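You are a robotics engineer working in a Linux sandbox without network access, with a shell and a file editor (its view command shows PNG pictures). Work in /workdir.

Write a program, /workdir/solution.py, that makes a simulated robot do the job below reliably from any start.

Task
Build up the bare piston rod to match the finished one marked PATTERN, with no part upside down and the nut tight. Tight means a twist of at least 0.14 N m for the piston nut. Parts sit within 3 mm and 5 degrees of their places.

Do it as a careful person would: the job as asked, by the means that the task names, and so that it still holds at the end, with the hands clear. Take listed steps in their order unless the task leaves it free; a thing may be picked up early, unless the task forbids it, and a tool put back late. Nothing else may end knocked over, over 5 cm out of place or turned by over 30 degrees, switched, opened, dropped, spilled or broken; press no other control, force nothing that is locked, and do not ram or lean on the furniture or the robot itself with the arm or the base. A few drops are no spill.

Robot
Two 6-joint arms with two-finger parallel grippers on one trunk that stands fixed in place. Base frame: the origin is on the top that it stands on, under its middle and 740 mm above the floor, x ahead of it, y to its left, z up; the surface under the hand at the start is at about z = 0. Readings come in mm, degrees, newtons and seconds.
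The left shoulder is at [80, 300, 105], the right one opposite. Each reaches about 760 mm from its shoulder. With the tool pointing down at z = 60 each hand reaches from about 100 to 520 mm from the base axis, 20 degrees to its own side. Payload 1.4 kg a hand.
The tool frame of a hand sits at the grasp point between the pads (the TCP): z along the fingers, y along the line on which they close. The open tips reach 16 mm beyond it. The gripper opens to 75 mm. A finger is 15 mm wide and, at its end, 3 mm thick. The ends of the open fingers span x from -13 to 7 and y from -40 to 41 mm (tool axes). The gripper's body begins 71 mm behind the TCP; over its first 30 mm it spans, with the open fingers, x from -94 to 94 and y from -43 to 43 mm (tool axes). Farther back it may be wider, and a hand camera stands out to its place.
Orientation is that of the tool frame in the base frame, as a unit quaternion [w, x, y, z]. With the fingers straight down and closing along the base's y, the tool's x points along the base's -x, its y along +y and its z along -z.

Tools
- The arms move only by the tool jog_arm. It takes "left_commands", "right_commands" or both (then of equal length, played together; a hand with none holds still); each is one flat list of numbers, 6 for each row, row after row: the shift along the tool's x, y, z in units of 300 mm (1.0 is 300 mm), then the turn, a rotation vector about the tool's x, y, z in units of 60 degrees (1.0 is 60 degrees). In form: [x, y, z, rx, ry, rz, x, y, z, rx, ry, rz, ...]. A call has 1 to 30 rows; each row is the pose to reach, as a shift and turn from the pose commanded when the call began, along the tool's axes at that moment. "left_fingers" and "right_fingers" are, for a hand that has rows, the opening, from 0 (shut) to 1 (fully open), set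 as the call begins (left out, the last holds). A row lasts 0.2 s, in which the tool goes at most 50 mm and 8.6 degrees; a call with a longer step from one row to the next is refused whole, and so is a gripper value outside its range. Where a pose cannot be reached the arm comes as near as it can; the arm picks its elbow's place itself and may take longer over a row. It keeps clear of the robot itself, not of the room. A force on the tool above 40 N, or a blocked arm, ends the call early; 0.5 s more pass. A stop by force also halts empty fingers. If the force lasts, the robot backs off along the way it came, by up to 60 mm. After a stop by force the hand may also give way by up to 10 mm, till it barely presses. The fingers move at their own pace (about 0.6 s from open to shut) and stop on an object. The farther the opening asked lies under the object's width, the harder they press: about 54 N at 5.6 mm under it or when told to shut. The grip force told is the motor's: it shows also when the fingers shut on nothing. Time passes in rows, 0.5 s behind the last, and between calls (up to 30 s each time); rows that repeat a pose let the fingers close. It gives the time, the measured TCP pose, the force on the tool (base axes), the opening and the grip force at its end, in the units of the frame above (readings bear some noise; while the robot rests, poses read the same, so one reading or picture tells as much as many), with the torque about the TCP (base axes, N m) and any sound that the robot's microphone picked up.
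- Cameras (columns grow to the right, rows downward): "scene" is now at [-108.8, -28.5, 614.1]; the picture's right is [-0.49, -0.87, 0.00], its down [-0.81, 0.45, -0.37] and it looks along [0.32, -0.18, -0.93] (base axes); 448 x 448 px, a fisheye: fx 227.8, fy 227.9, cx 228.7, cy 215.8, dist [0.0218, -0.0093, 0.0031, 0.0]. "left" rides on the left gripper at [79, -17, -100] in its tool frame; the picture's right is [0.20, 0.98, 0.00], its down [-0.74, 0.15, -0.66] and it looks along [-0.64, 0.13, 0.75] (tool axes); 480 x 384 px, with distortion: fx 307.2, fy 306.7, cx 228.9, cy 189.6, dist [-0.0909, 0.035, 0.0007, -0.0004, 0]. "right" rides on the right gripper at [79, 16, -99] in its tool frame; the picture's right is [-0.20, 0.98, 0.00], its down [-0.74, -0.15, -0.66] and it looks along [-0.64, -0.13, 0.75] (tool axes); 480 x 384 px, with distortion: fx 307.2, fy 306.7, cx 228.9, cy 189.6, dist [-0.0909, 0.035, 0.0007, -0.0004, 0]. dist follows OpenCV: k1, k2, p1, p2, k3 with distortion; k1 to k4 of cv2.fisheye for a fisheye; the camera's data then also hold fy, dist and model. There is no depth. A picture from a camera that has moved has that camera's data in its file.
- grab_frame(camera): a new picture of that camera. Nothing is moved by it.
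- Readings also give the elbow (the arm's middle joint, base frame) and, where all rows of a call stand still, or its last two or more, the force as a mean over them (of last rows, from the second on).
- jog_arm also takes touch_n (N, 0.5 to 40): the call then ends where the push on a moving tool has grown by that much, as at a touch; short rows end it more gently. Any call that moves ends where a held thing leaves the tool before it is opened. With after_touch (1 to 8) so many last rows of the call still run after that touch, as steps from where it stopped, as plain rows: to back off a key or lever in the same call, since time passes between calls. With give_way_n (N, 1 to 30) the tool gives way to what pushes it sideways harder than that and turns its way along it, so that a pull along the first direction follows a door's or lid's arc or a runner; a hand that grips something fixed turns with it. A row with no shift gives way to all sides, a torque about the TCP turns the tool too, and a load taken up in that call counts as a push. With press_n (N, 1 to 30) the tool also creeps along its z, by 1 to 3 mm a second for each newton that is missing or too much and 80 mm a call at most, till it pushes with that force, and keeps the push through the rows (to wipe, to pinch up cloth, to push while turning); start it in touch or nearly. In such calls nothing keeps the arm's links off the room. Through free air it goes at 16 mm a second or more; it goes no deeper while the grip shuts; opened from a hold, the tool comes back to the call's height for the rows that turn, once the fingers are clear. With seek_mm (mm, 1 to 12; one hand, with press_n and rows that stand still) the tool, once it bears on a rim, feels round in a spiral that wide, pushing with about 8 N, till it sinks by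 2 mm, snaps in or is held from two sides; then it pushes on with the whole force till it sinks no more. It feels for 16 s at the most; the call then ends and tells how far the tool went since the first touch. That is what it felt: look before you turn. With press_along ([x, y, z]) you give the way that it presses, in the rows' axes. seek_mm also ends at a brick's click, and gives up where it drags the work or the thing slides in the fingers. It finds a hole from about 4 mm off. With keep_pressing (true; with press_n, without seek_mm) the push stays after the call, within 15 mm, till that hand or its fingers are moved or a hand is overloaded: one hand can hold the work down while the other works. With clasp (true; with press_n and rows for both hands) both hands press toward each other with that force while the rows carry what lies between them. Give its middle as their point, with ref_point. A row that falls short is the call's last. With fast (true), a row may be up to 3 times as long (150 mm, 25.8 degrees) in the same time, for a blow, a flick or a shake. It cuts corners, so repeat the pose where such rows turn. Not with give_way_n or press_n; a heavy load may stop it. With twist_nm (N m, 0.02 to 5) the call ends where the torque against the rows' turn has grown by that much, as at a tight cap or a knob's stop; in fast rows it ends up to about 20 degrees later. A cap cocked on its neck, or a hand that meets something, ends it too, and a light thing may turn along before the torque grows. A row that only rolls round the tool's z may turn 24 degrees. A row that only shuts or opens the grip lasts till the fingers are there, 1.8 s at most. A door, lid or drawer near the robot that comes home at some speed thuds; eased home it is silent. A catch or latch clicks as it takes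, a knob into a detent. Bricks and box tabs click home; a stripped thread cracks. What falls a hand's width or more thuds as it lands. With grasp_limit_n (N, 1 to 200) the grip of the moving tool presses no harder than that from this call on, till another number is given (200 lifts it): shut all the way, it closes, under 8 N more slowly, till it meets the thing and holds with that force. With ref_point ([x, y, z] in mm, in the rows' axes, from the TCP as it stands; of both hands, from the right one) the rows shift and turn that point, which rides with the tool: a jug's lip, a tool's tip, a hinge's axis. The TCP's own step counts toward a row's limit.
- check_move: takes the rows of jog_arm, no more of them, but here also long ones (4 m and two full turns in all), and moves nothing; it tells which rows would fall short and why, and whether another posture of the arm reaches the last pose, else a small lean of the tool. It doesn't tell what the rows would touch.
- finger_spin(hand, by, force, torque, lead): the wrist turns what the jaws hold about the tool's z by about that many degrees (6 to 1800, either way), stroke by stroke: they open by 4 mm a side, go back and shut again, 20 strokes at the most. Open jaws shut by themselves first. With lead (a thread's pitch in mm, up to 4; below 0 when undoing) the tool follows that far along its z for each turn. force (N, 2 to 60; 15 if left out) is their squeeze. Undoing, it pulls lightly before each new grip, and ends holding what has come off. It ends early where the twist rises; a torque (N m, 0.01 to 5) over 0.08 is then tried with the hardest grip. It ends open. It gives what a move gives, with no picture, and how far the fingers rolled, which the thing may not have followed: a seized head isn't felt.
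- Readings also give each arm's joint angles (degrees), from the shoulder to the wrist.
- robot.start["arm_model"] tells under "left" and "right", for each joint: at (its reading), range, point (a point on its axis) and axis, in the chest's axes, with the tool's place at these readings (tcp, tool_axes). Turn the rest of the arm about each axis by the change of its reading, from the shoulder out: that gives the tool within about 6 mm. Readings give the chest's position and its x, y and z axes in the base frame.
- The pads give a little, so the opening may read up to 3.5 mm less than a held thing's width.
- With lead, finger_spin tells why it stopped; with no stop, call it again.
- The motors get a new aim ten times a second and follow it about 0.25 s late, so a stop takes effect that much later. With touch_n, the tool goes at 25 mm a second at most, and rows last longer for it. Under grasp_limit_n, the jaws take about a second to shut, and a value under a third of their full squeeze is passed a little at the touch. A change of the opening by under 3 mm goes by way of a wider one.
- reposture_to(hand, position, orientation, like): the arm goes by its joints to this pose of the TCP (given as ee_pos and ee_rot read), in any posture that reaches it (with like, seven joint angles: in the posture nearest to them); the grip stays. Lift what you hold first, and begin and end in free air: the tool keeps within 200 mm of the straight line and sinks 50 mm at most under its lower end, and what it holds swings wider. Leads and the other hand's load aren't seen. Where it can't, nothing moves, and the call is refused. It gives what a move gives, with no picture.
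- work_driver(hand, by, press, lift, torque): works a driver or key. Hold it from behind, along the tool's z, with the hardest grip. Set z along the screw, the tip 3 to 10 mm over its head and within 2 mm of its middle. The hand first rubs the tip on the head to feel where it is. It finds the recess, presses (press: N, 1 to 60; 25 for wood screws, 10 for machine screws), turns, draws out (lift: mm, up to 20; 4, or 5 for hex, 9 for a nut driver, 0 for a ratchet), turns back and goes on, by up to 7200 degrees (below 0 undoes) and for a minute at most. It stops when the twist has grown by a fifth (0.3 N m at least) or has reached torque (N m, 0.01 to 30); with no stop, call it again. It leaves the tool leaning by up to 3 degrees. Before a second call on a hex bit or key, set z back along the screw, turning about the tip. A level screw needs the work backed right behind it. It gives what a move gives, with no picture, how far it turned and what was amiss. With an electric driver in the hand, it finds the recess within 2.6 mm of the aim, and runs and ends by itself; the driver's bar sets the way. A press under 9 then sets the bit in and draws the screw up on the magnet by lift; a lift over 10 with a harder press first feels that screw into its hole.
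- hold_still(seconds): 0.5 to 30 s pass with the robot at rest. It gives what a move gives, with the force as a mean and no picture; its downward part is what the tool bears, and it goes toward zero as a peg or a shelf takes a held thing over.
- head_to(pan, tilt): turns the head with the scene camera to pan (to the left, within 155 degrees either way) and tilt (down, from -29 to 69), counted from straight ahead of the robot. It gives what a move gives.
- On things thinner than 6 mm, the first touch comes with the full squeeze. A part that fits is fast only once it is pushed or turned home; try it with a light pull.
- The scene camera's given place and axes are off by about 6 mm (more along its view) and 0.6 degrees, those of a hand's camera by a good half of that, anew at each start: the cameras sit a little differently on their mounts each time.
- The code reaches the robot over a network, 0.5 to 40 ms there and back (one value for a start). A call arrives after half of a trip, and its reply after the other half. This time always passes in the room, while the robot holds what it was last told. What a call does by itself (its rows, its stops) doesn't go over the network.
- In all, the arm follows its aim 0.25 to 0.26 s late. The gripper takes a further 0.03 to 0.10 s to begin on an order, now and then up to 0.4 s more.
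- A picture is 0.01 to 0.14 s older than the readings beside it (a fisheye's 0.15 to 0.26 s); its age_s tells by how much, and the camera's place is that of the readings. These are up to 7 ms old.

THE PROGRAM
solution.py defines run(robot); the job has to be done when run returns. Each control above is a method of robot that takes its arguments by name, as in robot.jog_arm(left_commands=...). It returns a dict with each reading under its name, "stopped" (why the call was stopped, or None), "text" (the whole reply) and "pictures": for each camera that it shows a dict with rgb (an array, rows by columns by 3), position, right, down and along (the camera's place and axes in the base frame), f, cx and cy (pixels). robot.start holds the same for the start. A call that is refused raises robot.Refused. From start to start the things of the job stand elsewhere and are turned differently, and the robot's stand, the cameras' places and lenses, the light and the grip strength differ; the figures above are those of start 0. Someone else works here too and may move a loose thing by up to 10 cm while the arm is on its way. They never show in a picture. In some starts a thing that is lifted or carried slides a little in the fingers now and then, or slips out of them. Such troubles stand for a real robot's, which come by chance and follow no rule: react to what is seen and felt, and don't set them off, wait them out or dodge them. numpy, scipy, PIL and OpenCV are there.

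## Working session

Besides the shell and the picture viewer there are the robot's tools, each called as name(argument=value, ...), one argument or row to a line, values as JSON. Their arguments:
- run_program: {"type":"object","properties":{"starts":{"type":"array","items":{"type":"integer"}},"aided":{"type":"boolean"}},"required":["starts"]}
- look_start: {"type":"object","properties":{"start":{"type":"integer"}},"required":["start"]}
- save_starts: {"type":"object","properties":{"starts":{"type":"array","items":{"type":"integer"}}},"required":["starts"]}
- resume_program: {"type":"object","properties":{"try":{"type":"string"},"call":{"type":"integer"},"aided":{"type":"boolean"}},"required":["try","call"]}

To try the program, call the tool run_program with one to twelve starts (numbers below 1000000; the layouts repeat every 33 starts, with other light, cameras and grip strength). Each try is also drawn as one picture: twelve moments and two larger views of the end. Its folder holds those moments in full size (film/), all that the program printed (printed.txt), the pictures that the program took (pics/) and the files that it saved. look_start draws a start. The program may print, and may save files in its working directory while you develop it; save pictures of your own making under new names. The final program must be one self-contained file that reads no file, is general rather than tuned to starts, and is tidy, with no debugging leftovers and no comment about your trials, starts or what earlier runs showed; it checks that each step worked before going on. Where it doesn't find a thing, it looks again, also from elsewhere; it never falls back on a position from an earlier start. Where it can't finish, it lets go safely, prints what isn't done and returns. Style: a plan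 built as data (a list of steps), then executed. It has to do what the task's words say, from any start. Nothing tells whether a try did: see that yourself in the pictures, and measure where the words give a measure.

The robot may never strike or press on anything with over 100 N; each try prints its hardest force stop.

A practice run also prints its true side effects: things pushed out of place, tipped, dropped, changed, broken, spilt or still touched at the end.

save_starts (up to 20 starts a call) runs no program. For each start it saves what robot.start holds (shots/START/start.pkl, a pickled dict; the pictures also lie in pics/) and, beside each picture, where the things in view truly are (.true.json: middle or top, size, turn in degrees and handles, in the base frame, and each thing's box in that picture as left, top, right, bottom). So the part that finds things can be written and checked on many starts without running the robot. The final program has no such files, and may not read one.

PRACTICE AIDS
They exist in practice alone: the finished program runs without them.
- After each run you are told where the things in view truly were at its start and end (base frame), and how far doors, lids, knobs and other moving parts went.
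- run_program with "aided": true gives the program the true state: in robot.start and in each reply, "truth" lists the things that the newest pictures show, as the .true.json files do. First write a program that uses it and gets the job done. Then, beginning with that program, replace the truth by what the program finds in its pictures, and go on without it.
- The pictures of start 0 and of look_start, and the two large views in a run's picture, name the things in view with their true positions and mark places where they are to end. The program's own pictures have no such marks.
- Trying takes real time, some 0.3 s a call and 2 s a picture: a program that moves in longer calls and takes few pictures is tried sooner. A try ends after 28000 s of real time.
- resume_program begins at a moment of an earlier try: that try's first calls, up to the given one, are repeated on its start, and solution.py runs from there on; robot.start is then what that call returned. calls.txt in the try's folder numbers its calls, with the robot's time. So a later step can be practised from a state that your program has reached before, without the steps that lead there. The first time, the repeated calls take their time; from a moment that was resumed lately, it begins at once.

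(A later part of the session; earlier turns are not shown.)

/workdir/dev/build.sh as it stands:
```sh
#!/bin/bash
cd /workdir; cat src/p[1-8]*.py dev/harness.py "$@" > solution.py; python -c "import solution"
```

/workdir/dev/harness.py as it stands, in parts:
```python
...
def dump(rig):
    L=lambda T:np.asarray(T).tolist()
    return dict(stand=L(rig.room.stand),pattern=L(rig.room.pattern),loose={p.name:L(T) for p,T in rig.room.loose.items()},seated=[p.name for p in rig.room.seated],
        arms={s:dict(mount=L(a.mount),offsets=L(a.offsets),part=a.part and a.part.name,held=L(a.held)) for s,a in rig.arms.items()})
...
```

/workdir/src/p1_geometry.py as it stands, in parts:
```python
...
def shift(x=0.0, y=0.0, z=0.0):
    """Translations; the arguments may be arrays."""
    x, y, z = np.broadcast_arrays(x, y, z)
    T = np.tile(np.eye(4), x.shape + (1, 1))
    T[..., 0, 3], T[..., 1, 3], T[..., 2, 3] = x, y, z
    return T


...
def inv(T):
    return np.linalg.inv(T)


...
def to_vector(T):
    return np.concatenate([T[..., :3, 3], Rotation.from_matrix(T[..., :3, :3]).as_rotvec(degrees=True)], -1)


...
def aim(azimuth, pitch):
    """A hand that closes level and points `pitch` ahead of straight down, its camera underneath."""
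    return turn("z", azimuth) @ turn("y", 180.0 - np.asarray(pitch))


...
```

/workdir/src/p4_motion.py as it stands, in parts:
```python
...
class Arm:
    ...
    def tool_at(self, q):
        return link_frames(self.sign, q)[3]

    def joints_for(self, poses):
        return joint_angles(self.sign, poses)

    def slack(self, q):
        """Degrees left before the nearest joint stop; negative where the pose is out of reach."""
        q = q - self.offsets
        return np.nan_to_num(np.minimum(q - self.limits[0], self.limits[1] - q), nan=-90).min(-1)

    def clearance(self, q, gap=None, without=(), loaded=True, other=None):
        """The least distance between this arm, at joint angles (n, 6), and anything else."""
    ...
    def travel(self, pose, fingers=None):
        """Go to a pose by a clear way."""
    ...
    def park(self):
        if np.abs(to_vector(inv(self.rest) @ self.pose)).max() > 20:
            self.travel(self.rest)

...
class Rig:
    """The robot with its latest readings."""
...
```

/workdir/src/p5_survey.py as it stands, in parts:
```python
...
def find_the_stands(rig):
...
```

```bash
cd /workdir
cat > dev/exp4.py <<'EOF'
@guarded
def run(robot):
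    rig=Rig(robot); find_the_stands(rig); rng=np.random.default_rng(1); out=[]
    for arm in rig.arms.values(): arm.park()
    arm=rig.arms['right']
    for centre,n in(((60,-300),260),((0,0),120)):
        arm.travel(shift(220,-300 if centre[0] else -120,130)@aim(20,10)); k=0
        while k<n:
            a=rng.uniform(-180,180); r=rng.uniform(60,200)
            T=shift(centre[0]+r*np.cos(np.radians(a)),centre[1]+r*np.sin(np.radians(a)),rng.uniform(20,100))@aim(rng.uniform(-180,180),rng.uniform(-40,45)); q=arm.joints_for(T)
            if arm.slack(q)<3 or np.abs(q[0])>110: continue
            c=arm.clearance(q[None],75,('table',))[0]
            if not -15<c<60: continue
            way=arm.tool_at(np.linspace(arm.joints,q,7)[1:]); k+=1
            try: g=robot.check_move(right_commands=(to_vector(inv(arm.read_pose)@way)/[300,300,300,60,60,60]).ravel().tolist())
            except robot.Refused as e: g=dict(text='REFUSED '+str(e))
            out.append((q,c,{k:v for k,v in g.items() if k not in('pictures','truth')}))
    pickle.dump(out,open('probe.pkl','wb'))
EOF
dev/build.sh dev/exp4.py
```

```text
(no output)
```

run_program(
  starts=[1],
  aided=true,
)

```text
start 1: the program ran to its end; ended at 14 s after 386 calls; force stops 0; side effects: none; picture: runs/015_start1/film.png
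truly, at the start (base frame, mm): cylinder gland middle [379.0, 230.0, 18.0], turned -77.0 degrees; stop tube middle [380.0, -68.0, 15.0], turned 16.0 degrees; banded piston middle [155.0, -223.0, 13.0], turned -26.0 degrees; cushion ring middle [300.0, 234.0, 6.0], turned -172.0 degrees; piston nut middle [390.0, -137.0, 9.0], turned -91.0 degrees
truly, at the end (base frame, mm): cylinder gland middle [379.0, 230.0, 18.0], turned -77.0 degrees; stop tube middle [380.0, -68.0, 15.0], turned 16.0 degrees; banded piston middle [155.0, -223.0, 13.0], turned -26.0 degrees; cushion ring middle [300.0, 234.0, 6.0], turned -172.0 degrees; piston nut middle [390.0, -137.0, 9.0], turned -91.0 degrees
calls 6 real 114
```

```bash
cd /workdir && ls -la . src dev runs | head -120 && wc -l src/*.py dev/*.py
```

```text
.:
total 100
drwxr-xr-x  8 agent agent  4096 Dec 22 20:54 .
drwxr-xr-x 22 root  root   4096 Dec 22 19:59 ..
drwxr-xr-x  2 agent agent  4096 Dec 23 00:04 dev
drwxr-xr-x  2 agent agent  4096 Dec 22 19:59 pics
drwxr-xr-x 39 agent agent  4096 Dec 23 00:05 runs
drwxr-xr-x 35 agent agent  4096 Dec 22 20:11 shots
-rw-r--r--  1 agent agent 62678 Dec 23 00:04 solution.py
drwxr-xr-x  2 agent agent  4096 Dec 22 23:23 src
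drwxr-xr-x  3 agent agent  4096 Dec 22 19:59 start0

dev:
total 233600
drwxr-xr-x 2 agent agent      4096 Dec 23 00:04 .
drwxr-xr-x 8 agent agent      4096 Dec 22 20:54 ..
-rwxr-xr-x 1 agent agent       107 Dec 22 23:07 build.sh
-rw-r--r-- 1 agent agent      5548 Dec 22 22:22 cal.pkl
-rw-r--r-- 1 agent agent      1133 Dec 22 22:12 cal0.py
-rw-r--r-- 1 agent agent    273056 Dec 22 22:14 cal1.pkl
-rw-r--r-- 1 agent agent      1354 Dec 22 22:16 cal1.py
-rw-r--r-- 1 agent agent      2586 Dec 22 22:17 cal2.py
-rw-r--r-- 1 agent agent  13291919 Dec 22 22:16 cal3.pkl
-rw-r--r-- 1 agent agent       975 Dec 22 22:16 cal3.py
-rw-r--r-- 1 agent agent      2505 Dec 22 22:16 cal4.py
-rw-r--r-- 1 agent agent      2151 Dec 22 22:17 cal5.py
-rw-r--r-- 1 agent agent      2923 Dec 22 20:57 collect1.py
-rw-r--r-- 1 agent agent       811 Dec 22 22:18 collect2.py
-rw-r--r-- 1 agent agent       364 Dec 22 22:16 env.py
-rw-r--r-- 1 agent agent      2130 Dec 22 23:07 exp1.py
-rw-r--r-- 1 agent agent      2752 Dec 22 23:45 exp2.py
-rw-r--r-- 1 agent agent      1368 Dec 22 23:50 exp3.py
-rw-r--r-- 1 agent agent      1109 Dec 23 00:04 exp4.py
-rw-r--r-- 1 agent agent       586 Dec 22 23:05 fake.py
-rw-r--r-- 1 agent agent      8722 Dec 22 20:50 geo.py
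-rw-r--r-- 1 agent agent      3053 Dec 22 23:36 harness.py
-rw-r--r-- 1 agent agent      1184 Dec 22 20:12 kin.py
-rw-r--r-- 1 agent agent      2190 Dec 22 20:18 lib0.py
-rw-r--r-- 1 agent agent      1092 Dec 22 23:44 logs.py
-rw-r--r-- 1 agent agent   2028844 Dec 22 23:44 m.png
-rw-r--r-- 1 agent agent       705 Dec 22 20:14 mont.py
-rw-r--r-- 1 agent agent     40227 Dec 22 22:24 partobs.pkl
-rw-r--r-- 1 agent agent      4714 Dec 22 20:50 poses6.pkl
-rw-r--r-- 1 agent agent      3566 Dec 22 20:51 poses6b.pkl
-rw-r--r-- 1 agent agent       605 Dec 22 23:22 show.py
-rw-r--r-- 1 agent agent     10814 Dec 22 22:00 stands.pkl
-rw-r--r-- 1 agent agent       310 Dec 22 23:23 state.py
-rw-r--r-- 1 agent agent      1961 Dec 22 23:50 state_.py
-rw-r--r-- 1 agent agent       580 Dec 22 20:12 t1.py
-rw-r--r-- 1 agent agent       420 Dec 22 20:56 t10.py
-rw-r--r-- 1 agent agent       317 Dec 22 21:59 t11.py
-rw-r--r-- 1 agent agent       886 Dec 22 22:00 t12.py
-rw-r--r-- 1 agent agent       426 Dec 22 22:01 t13.py
-rw-r--r-- 1 agent agent      1664 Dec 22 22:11 t14.py
-rw-r--r-- 1 agent agent      1198 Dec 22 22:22 t15.py
-rw-r--r-- 1 agent agent      2692 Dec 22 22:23 t16.py
-rw-r--r-- 1 agent agent      1838 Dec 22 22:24 t17.py
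-rw-r--r-- 1 agent agent      2991 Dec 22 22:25 t18.py
-rw-r--r-- 1 agent agent       620 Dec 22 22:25 t19.py
-rw-r--r-- 1 agent agent      1514 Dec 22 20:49 t2.py
-rw-r--r-- 1 agent agent    613559 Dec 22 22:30 t20.pkl
-rw-r--r-- 1 agent agent      3701 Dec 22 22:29 t20.py
-rw-r--r-- 1 agent agent       828 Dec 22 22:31 t21.py
-rw-r--r-- 1 agent agent      2472 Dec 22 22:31 t22.py
-rw-r--r-- 1 agent agent       816 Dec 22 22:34 t23.py
-rw-r--r-- 1 agent agent      3302 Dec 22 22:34 t24.py
-rw-r--r-- 1 agent agent       883 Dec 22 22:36 t25.py
-rw-r--r-- 1 agent agent     64095 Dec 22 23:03 t26.pkl
-rw-r--r-- 1 agent agent      1131 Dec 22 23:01 t26.py
-rw-r--r-- 1 agent agent      1485 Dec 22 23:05 t27.py
-rw-r--r-- 1 agent agent       640 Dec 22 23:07 t28.py
-rw-r--r-- 1 agent agent       867 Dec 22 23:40 t29.py
-rw-r--r-- 1 agent agent      1446 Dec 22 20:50 t3.py
-rw-r--r-- 1 agent agent       508 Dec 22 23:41 t30.py
-rw-r--r-- 1 agent agent      1252 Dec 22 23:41 t31.py
-rw-r--r-- 1 agent agent      1243 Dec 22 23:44 t32.py
-rw-r--r-- 1 agent agent      2016 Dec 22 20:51 t4.py
-rw-r--r-- 1 agent agent      1165 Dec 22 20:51 t5.py
-rw-r--r-- 1 agent agent       644 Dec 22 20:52 t6.py
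-rw-r--r-- 1 agent agent      1036 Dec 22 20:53 t7.py
-rw-r--r-- 1 agent agent      1012 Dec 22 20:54 t8.py
-rw-r--r-- 1 agent agent       894 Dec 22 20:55 t9.py
-rw-r--r-- 1 agent agent 221222033 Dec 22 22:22 views.pkl
-rw-r--r-- 1 agent agent   1376569 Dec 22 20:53 z.png

runs:
total 156
drwxr-xr-x 39 agent agent 4096 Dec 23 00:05 .
drwxr-xr-x  8 agent agent 4096 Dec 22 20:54 ..
drwxr-xr-x  3 agent agent 4096 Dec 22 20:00 001_start0
drwxr-xr-x  4 agent agent 4096 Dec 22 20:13 004_start1
drwxr-xr-x  4 agent agent 4096 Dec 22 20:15 005_start1
drwxr-xr-x  4 agent agent 4096 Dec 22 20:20 006_start1
drwxr-xr-x  4 agent agent 4096 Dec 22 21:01 007_start0
drwxr-xr-x  4 agent agent 4096 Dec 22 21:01 007_start6
drwxr-xr-x  4 agent agent 4096 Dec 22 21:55 008_start12
drwxr-xr-x  4 agent agent 4096 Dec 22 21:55 008_start18
drwxr-xr-x  4 agent agent 4096 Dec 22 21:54 008_start2
drwxr-xr-x  4 agent agent 4096 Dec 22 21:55 008_start21
drwxr-xr-x  4 agent agent 4096 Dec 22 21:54 008_start23
drwxr-xr-x  4 agent agent 4096 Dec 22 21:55 008_start24
drwxr-xr-x  4 agent agent 4096 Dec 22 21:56 008_start27
drwxr-xr-x  4 agent agent 4096 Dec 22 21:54 008_start28
drwxr-xr-x  4 agent agent 4096 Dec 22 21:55 008_start31
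drwxr-xr-x  4 agent agent 4096 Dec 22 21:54 008_start5
drwxr-xr-x  4 agent agent 4096 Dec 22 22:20 009_start1
drwxr-xr-x  4 agent agent 4096 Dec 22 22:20 009_start10
drwxr-xr-x  4 agent agent 4096 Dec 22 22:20 009_start11
drwxr-xr-x  4 agent agent 4096 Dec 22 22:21 009_start13
drwxr-xr-x  4 agent agent 4096 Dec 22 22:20 009_start14
drwxr-xr-x  4 agent agent 4096 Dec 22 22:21 009_start15
drwxr-xr-x  4 agent agent 4096 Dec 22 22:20 009_start2
drwxr-xr-x  4 agent agent 4096 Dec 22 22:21 009_start3
drwxr-xr-x  4 agent agent 4096 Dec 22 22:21 009_start4
drwxr-xr-x  4 agent agent 4096 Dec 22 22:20 009_start5
drwxr-xr-x  4 agent agent 4096 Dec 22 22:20 009_start8
drwxr-xr-x  4 agent agent 4096 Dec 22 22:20 009_start9
drwxr-xr-x  4 agent agent 4096 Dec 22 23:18 010_start1
drwxr-xr-x  4 agent agent 4096 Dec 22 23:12 010_start3
    97 src/p1_geometry.py
   274 src/p2_vision.py
    85 src/p2b_stand.py
    80 src/p2c_parts.py
    67 src/p3_arm.py
   284 src/p4_motion.py
   151 src/p5_survey.py
   176 src/p6_skills.py
    19 dev/cal0.py
    22 dev/cal1.py
    43 dev/cal2.py
    18 dev/cal3.py
    37 dev/cal4.py
    23 dev/cal5.py
    44 dev/collect1.py
    16 dev/collect2.py
     6 dev/env.py
    40 dev/exp1.py
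    38 dev/exp2.py
    21 dev/exp3.py
    18 dev/exp4.py
    10 dev/fake.py
   143 dev/geo.py
    43 dev/harness.py
    25 dev/kin.py
    39 dev/lib0.py
    18 dev/logs.py
    14 dev/mont.py
     8 dev/show.py
     4 dev/state.py
     1 dev/state_.py
    15 dev/t1.py
     8 dev/t10.py
     8 dev/t11.py
    21 dev/t12.py
     9 dev/t13.py
    21 dev/t14.py
    19 dev/t15.py
    38 dev/t16.py
    22 dev/t17.py
    35 dev/t18.py
     7 dev/t19.py
    18 dev/t2.py
    45 dev/t20.py
    12 dev/t21.py
    36 dev/t22.py
    17 dev/t23.py
    53 dev/t24.py
    11 dev/t25.py
    17 dev/t26.py
    25 dev/t27.py
     6 dev/t28.py
    13 dev/t29.py
    26 dev/t3.py
     9 dev/t30.py
    16 dev/t31.py
    14 dev/t32.py
    35 dev/t4.py
    22 dev/t5.py
    12 dev/t6.py
    19 dev/t7.py
    15 dev/t8.py
    18 dev/t9.py
  2506 total
```

```bash
cd /workdir && cat src/p1_geometry.py src/p2_vision.py
```

```text
"""Build up the bare piston rod to match the one marked PATTERN.

Lengths are in mm and angles in degrees. A pose is a 4 x 4 matrix in the base
frame. The arms' readings are some degrees off, so each arm is first calibrated
on the rod's stand, and all poses here are true ones unless they are named read.
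"""
import itertools
from dataclasses import dataclass, field

import cv2
import numpy as np
from scipy.optimize import least_squares
from scipy.sparse.csgraph import dijkstra
from scipy.spatial import ConvexHull
from scipy.spatial.transform import Rotation

UP = np.array([0.0, 0.0, 1.0])
SIDES = ("left", "right")


class Trouble(Exception):
    """A step did not work out; it may be tried again."""


# ------------------------------------------------------------------ geometry

def unit(v):
    v = np.asarray(v, float)
    return v / np.maximum(np.linalg.norm(v, axis=-1, keepdims=True), 1e-12)


def angle(a, b):
    return float(np.degrees(np.arccos(np.clip(unit(a) @ unit(b), -1, 1))))


def wrap(a, period=360.0):
    return (a + period / 2) % period - period / 2


def shift(x=0.0, y=0.0, z=0.0):
    """Translations; the arguments may be arrays."""
    x, y, z = np.broadcast_arrays(x, y, z)
    T = np.tile(np.eye(4), x.shape + (1, 1))
    T[..., 0, 3], T[..., 1, 3], T[..., 2, 3] = x, y, z
    return T


def turn(axis, degrees):
    """Rotations about "x", "y" or "z"; the angle may be an array."""
    a = np.radians(np.asarray(degrees, float))
    i, j = {"x": (1, 2), "y": (2, 0), "z": (0, 1)}[axis]
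    T = np.tile(np.eye(4), a.shape + (1, 1))
    T[..., i, i] = T[..., j, j] = np.cos(a)
    T[..., j, i], T[..., i, j] = np.sin(a), -np.sin(a)
    return T


def inv(T):
    return np.linalg.inv(T)


def apply(T, points):
    return np.asarray(points, float) @ T[:3, :3].T + T[:3, 3]


def to_pose(x):
    """The pose of a shift and a rotation vector."""
    T = shift(*x[:3])
    T[:3, :3] = Rotation.from_rotvec(x[3:6], degrees=True).as_matrix()
    return T


def to_vector(T):
    return np.concatenate([T[..., :3, 3], Rotation.from_matrix(T[..., :3, :3]).as_rotvec(degrees=True)], -1)


def swing(a, b):
    """The least rotation that takes direction a to direction b."""
    return to_pose(np.r_[0, 0, 0, unit(np.cross(a, b) + 1e-9 * np.cross(a, [0.6, 0.8, 0])) * angle(a, b)])


def heading(T):
    return float(np.degrees(np.arctan2(T[1, 0], T[0, 0])))


def aim(azimuth, pitch):
    """A hand that closes level and points `pitch` ahead of straight down, its camera underneath."""
    return turn("z", azimuth) @ turn("y", 180.0 - np.asarray(pitch))


def line_of(a, b, step=8.0):
    """Poses on the straight way from a to b, without a."""
    x = to_vector(inv(a) @ b)
    n = max(1, int(np.ceil(max(np.linalg.norm(x[:3]), 2 * np.linalg.norm(x[3:])) / step)))
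    return np.array([a @ to_pose(x * (k + 1) / n) for k in range(n)])


# ------------------------------------------------------- cameras and outlines

class View:
    """A picture with its camera's lens and pose."""

    def __init__(self, picture, pose=None):
        self.rgb = np.ascontiguousarray(picture["rgb"])
        self.size = np.array(self.rgb.shape[1::-1])
        self.given_pose = shift(*picture["position"])
        axes = np.array([picture["right"], picture["down"], picture["along"]]).T
        self.given_pose[:3, :3] = Rotation.from_matrix(axes).as_matrix()
        self.pose = self.given_pose if pose is None else pose
        self.focal = np.array([picture["f"], picture["fy"]])
        self.centre = np.array([picture["cx"], picture["cy"]])
        self.k = np.array(picture["dist"], float)
        self.fisheye = picture["model"] == "fisheye"
        self.blocked = np.zeros(self.rgb.shape[:2], np.uint8)
        smooth = cv2.GaussianBlur(self.rgb.astype(np.float32), (0, 0), 0.6)
        r, g, b = cv2.split(smooth)
        opponent = np.dstack([(r + g + b) / 3, r - b, g - (r + b) / 2])
        self.gradient = [cv2.Sobel(opponent, cv2.CV_32F, i, 1 - i, scale=1 / 8) for i in (1, 0)]
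        self.screens = []
        self._strokes = None

    def project(self, points, frame=np.eye(4)):
        """Pixels of points that are given in `frame`."""
        x, y, z = np.moveaxis(apply(inv(self.pose) @ frame, points), -1, 0)
        k = self.k
        if self.fisheye:
            r = np.maximum(np.hypot(x, y), 1e-9)
            t = np.arctan2(r, z)
            gain = t * np.polyval([k[3], k[2], k[1], k[0], 1], t * t) / r
            return np.stack([x * gain, y * gain], -1) * self.focal + self.centre
        x, y = (np.clip(c / np.maximum(z, 1e-3), -3, 3) for c in (x, y))
        r2 = x * x + y * y
        gain = np.polyval([k[4], k[1], k[0], 1], r2)
        return np.stack([x * gain + 2 * k[2] * x * y + k[3] * (r2 + 2 * x * x),
                         y * gain + 2 * k[3] * x * y + k[2] * (r2 + 2 * y * y)], -1) * self.focal + self.centre

    def rays(self, pixels):
        """Directions, in the base frame, in which these pixels look."""
        matrix = np.array([[self.focal[0], 0, self.centre[0]], [0, self.focal[1], self.centre[1]], [0, 0, 1]])
        undistort = cv2.fisheye.undistortPoints if self.fisheye else cv2.undistortPoints
        flat = undistort(np.reshape(pixels, (-1, 1, 2)).astype(float), matrix, self.k).reshape(-1, 2)
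        return unit(np.c_[flat, np.ones(len(flat))]) @ self.pose[:3, :3].T

    def at_height(self, pixels, z):
        rays = self.rays(pixels)
        return self.pose[:3, 3] + rays * (z - self.pose[2, 3]) / np.minimum(rays[:, 2:], -1e-3)

    def frames(self, pixels):
        return np.all((pixels > 3) & (pixels < self.size - 4), -1)

    def shows(self, pixels):
        u, v = np.moveaxis(np.clip(np.round(pixels), 0, self.size - 1).astype(int), -1, 0)
        return self.frames(pixels) & (self.blocked[v, u] == 0)

    def cover(self, corners, frame, margin):
        """Leave out the pixels behind a convex body."""
        hull = cv2.convexHull(np.round(self.project(corners, frame)).astype(np.int32))
        cv2.polylines(cv2.fillConvexPoly(self.blocked, hull, 1), [hull], True, 1, 2 * margin + 1)

    def cover_balls(self, centres, radii):
        for centre, radius in zip(apply(inv(self.pose), centres), radii):
            if centre[2] > 0.45 * np.linalg.norm(centre) > 0.5 * radius:
                self.cover(np.c_[polygon(radius, 12), np.zeros(12)], self.pose @ shift(*centre) @ swing(UP, centre), 0)

    def strokes(self):
        """For each of eight directions, how much each pixel looks like an edge across it."""
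        if self._strokes is None:
            gx, gy = self.gradient
            maps = []
            for a in np.arange(8) * np.pi / 8:
                across = np.linalg.norm(gx * np.cos(a) + gy * np.sin(a), axis=2)
                along = np.linalg.norm(gy * np.cos(a) - gx * np.sin(a), axis=2)
                edge = np.clip((across - 1.2 * along) / 12, 0, 1).astype(np.float32)
                maps.append(cv2.GaussianBlur(edge, (0, 0), 1.2) - 0.7 * cv2.GaussianBlur(edge, (0, 0), 5))
            self._strokes = np.array(maps)
        return self._strokes


def sample(image, pixels, how=cv2.INTER_CUBIC):
    grid = pixels.reshape(len(pixels), -1, 2).astype(np.float32)
    return cv2.remap(image, grid[..., 0], grid[..., 1], how).reshape(pixels.shape[:-1] + image.shape[2:])


def polygon(radius, corners):
    t = np.linspace(0, 2 * np.pi, corners, endpoint=False)
    return radius * np.c_[np.cos(t), np.sin(t)]


class Shape:
    """Upright prisms and cylinders, with points along the edges that a camera sees on them."""

    def __init__(self, step):
        self.step = step
        self.points, self.tangents = np.zeros((0, 3)), np.zeros((0, 3))
        self.solids, self.barrels = [], []
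        self.bore = None

    def _add(self, points, tangents):
        self.points = np.r_[self.points, points]
        self.tangents = np.r_[self.tangents, np.broadcast_to(tangents, points.shape)]
        return self

    def _spaced(self, a, b):
        n = max(2, round(float(np.linalg.norm(np.subtract(b, a))) / self.step))
        return np.linspace(a, b, n + 1)[1:-1]

    def line(self, a, b):
        return self._add(self._spaced(a, b), unit(np.subtract(b, a)))

    def circle(self, radius, z, x=0.0, y=0.0):
        ring = polygon(1, max(10, round(2 * np.pi * radius / self.step)))
        return self._add(np.c_[radius * ring, 0 * ring[:, 0]] + [x, y, z], np.c_[-ring[:, 1], ring[:, 0], 0 * ring[:, 0]])

    def solid(self, outline, z0, z1):
        outline = np.array(outline, float)
        side = np.roll(outline, -1, 0) - outline
        normals = unit(np.c_[side[:, 1], -side[:, 0], 0 * side[:, 0]])
        self.solids.append((np.r_[normals, [UP, -UP]], np.r_[(normals[:, :2] * outline).sum(1), z1, -z0]))
        return self

    def hull(self, corners):
        planes = ConvexHull(corners).equations
        self.solids.append((planes[:, :3], -planes[:, 3]))
        return self

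    def prism(self, outline, z0, z1):
        for a, b in zip(outline, np.roll(outline, -1, 0)):
            self.line([*a, z0], [*b, z0]).line([*a, z1], [*b, z1]).line([*a, z0], [*a, z1])
        return self.solid(outline, z0, z1)

    def box(self, x0, x1, y0, y1, z0, z1):
        return self.prism([(x0, y0), (x1, y0), (x1, y1), (x0, y1)], z0, z1)

    def cylinder(self, radius, z0, z1, rims=(True, True), chamfer=0.0):
        for z in itertools.compress((z0, z1), rims):
            self.circle(radius - chamfer, z)
        self.barrels.append((radius, self._spaced(z0, z1)))
        return self.solid(polygon(radius, 24), z0, z1)

    def bored(self, radius, mouth, half):
        """A bore from -half to half. From each end, its near mouth shows with radius `mouth`, its far one bare."""
        self.bore = radius, mouth, half
        return self

    def hides(self, eye, points, margin=0.5):
        hidden = np.zeros(len(points), bool)
        for normals, limits in self.solids:
            rate = (points - eye) @ normals.T
            t = (limits - margin - normals @ eye) / np.where(np.abs(rate) < 1e-9, 1e-9, rate)
            hidden |= np.where(rate < 0, t, 0).max(1).clip(0) < np.where(rate >= 0, t, 1).min(1).clip(None, 1)
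        if self.bore:
            radius, _, half = self.bore
            rays = points - eye
            t = ((np.array([[half], [-half]]) - eye[2]) / (rays[:, 2] + 1e-9)).clip(0, 1)
            hidden &= np.linalg.norm(eye[:2] + t[..., None] * rays[:, :2], axis=2).max(0) > radius + margin
        return hidden

    def edges(self, eye):
        points, tangents = [self.points], [self.tangents]
        for radius, heights in self.barrels:
            half = np.arccos(min(radius / max(np.hypot(*eye[:2]), 1e-6), 1))
            for a in np.arctan2(eye[1], eye[0]) + np.array([-half, half]):
                points.append(np.outer(heights, UP) + [radius * np.cos(a), radius * np.sin(a), 0])
                tangents.append(np.tile(UP, (len(heights), 1)))
        if self.bore:
            radius, mouth, half = self.bore
            ends = Shape(self.step).circle(mouth, np.copysign(half, eye[2])).circle(radius, np.copysign(half - 1, -eye[2]))
            points.append(ends.points)
            tangents.append(ends.tangents)
        points, tangents = np.vstack(points), np.vstack(tangents)
        seen = ~self.hides(eye, points)
        return points[seen], tangents[seen]


def outline_in(view, shape, pose, screens=()):
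    """The shape's visible edge points, their pixels and the edges' normals in the picture."""
    eye = view.pose[:3, 3]
    points, tangents = shape.edges(apply(inv(pose), eye))
    for screen, where in [*screens, *view.screens]:
        seen = ~screen.hides(apply(inv(where), eye), apply(inv(where) @ pose, points), margin=-1.0)
        points, tangents = points[seen], tangents[seen]
    pixels = view.project(points, pose)
    along = unit(view.project(points + 0.1 * tangents, pose) - pixels)
    return points, pixels, np.c_[-along[:, 1], along[:, 0]]


def nearest_edges(view, pixels, normals, reach):
    """How far along each normal the likeliest edge lies, and how distinct it is (0 to 1)."""
    steps = np.arange(-reach - 0.25, reach + 0.26, 0.25)
    along = np.c_[normals[:, 1], -normals[:, 0]]
    grid = (pixels[:, None, None] + steps[:, None, None] * normals[:, None, None]
            + np.array([-1.0, 0, 1])[:, None] * along[:, None, None])
    gx, gy = (sample(g, grid).mean(2) for g in view.gradient)
    strength, skew = (np.linalg.norm(gx * d[:, 0, None, None] + gy * d[:, 1, None, None], axis=2) for d in (normals, along))
    before, here, after = strength[:, :-2], strength[:, 1:-1], strength[:, 2:]
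    peak = (here >= before) & (here > after) & (skew[:, 1:-1] < 0.6 * here)
    score = peak * np.minimum(here, 25) * np.exp(-(steps[1:-1] / reach) ** 2)
    best = np.arange(len(pixels)), score.argmax(1)
    a, b, c = before[best], here[best], after[best]
    offsets = steps[1:-1][best[1]] + 0.25 * np.clip(0.5 * (a - c) / np.minimum(a - 2 * b + c, -1e-6), -1, 1)
    return offsets, np.clip((b - 1.5) / 6, 0, 1) * (score[best] > 0)


def best_shift(view, pixels, normals, reach):
    """The shift in the picture that lays an outline best on its edges, and the score."""
    maps = np.pad(view.strokes(), ((0, 0), (2 * reach,) * 2, (2 * reach,) * 2))
    directions = np.round(np.arctan2(normals[:, 1], normals[:, 0]) * 8 / np.pi).astype(int) % 8
    total = np.zeros((2 * reach + 1,) * 2, np.float32)
    for (u, v), d in zip(np.round(pixels).astype(int) + reach, directions):
        if 0 <= u < view.size[0] + 2 * reach and 0 <= v < view.size[1] + 2 * reach:
            total += maps[d, v:v + 2 * reach + 1, u:u + 2 * reach + 1]
    row, column = np.unravel_index(total.argmax(), total.shape)
    return np.array([column, row], float) - reach, float(total.max()) / max(len(pixels), 1)


@dataclass
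class Fit:
    pose: np.ndarray
    quality: float = 0.0                # share of the visible outline that lies on an edge
    seen: float = 0.0                   # share of the outline that lies in the pictures
    covariance: np.ndarray = None       # of the pose, in the shape's own frame


def fit_edges(views, shape, pose, spread, reaches=(4, 3, 2, 1.5, 1.5), screens=(), prior=None):
    """Refine a pose on the pictures' edges; `spread` is how far it may lie from `prior`, per axis."""
    prior = pose if prior is None else prior
    stiffness = np.diag(np.array(spread, float) ** -2)
    nudges = [to_pose(0.01 * e) for e in np.eye(6)]
    for reach in reaches:
        slopes, offsets, weights, count = [], [], [], 0
        for view in views:
            points, pixels, normals = outline_in(view, shape, pose, screens)
            count += len(points)
            shown = view.frames(pixels)
            if shown.any():
                points, pixels, normals = points[shown], pixels[shown], normals[shown]
                slopes.append(np.stack([((view.project(points, pose @ n) - pixels) * normals).sum(1) / 0.01
                                        for n in nudges], 1))
                found = nearest_edges(view, pixels, normals, reach)
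                offsets.append(found[0])
                weights.append(found[1])
        if not slopes:
            return Fit(pose)
        J, offsets, weights = np.vstack(slopes), np.concatenate(offsets), np.concatenate(weights)
        x, pull = np.zeros(6), stiffness @ to_vector(inv(pose) @ prior)
        for scale in (reach, reach / 2, reach / 3):
            w = weights / (1 + ((offsets - J @ x) / scale) ** 2) ** 2
            information = J.T @ (J * w[:, None]) + stiffness
            x = np.linalg.solve(information, J.T @ (w * offsets) + pull)
        pose = pose @ to_pose(x)
    quality = float(np.mean(weights * (np.abs(offsets - J @ x) < 0.8)))
    return Fit(pose, quality, len(weights) / count, inv(information))


def about(point, rotation):
    return shift(*point) @ rotation @ shift(*np.negative(point))


def search(view, shape, pose, reach, rolls=(0,), depths=(0,), screens=()):
    """Turn a pose about the camera till the shape's outline lies best on the picture's edges."""
    best, camera = (-1.0, pose), view.pose
    for roll, depth in itertools.product(rolls, depths):
        moved = camera @ shift(z=depth) @ turn("z", roll) @ inv(camera) @ pose
        _, pixels, normals = outline_in(view, shape, moved, screens)
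        if len(pixels):
            offset, score = best_shift(view, pixels, normals, reach)
            if score > best[0]:
                best = score, about(camera[:3, 3], swing(*view.rays(pixels.mean(0) + [[0, 0], offset]))) @ moved
    return best[1]
```

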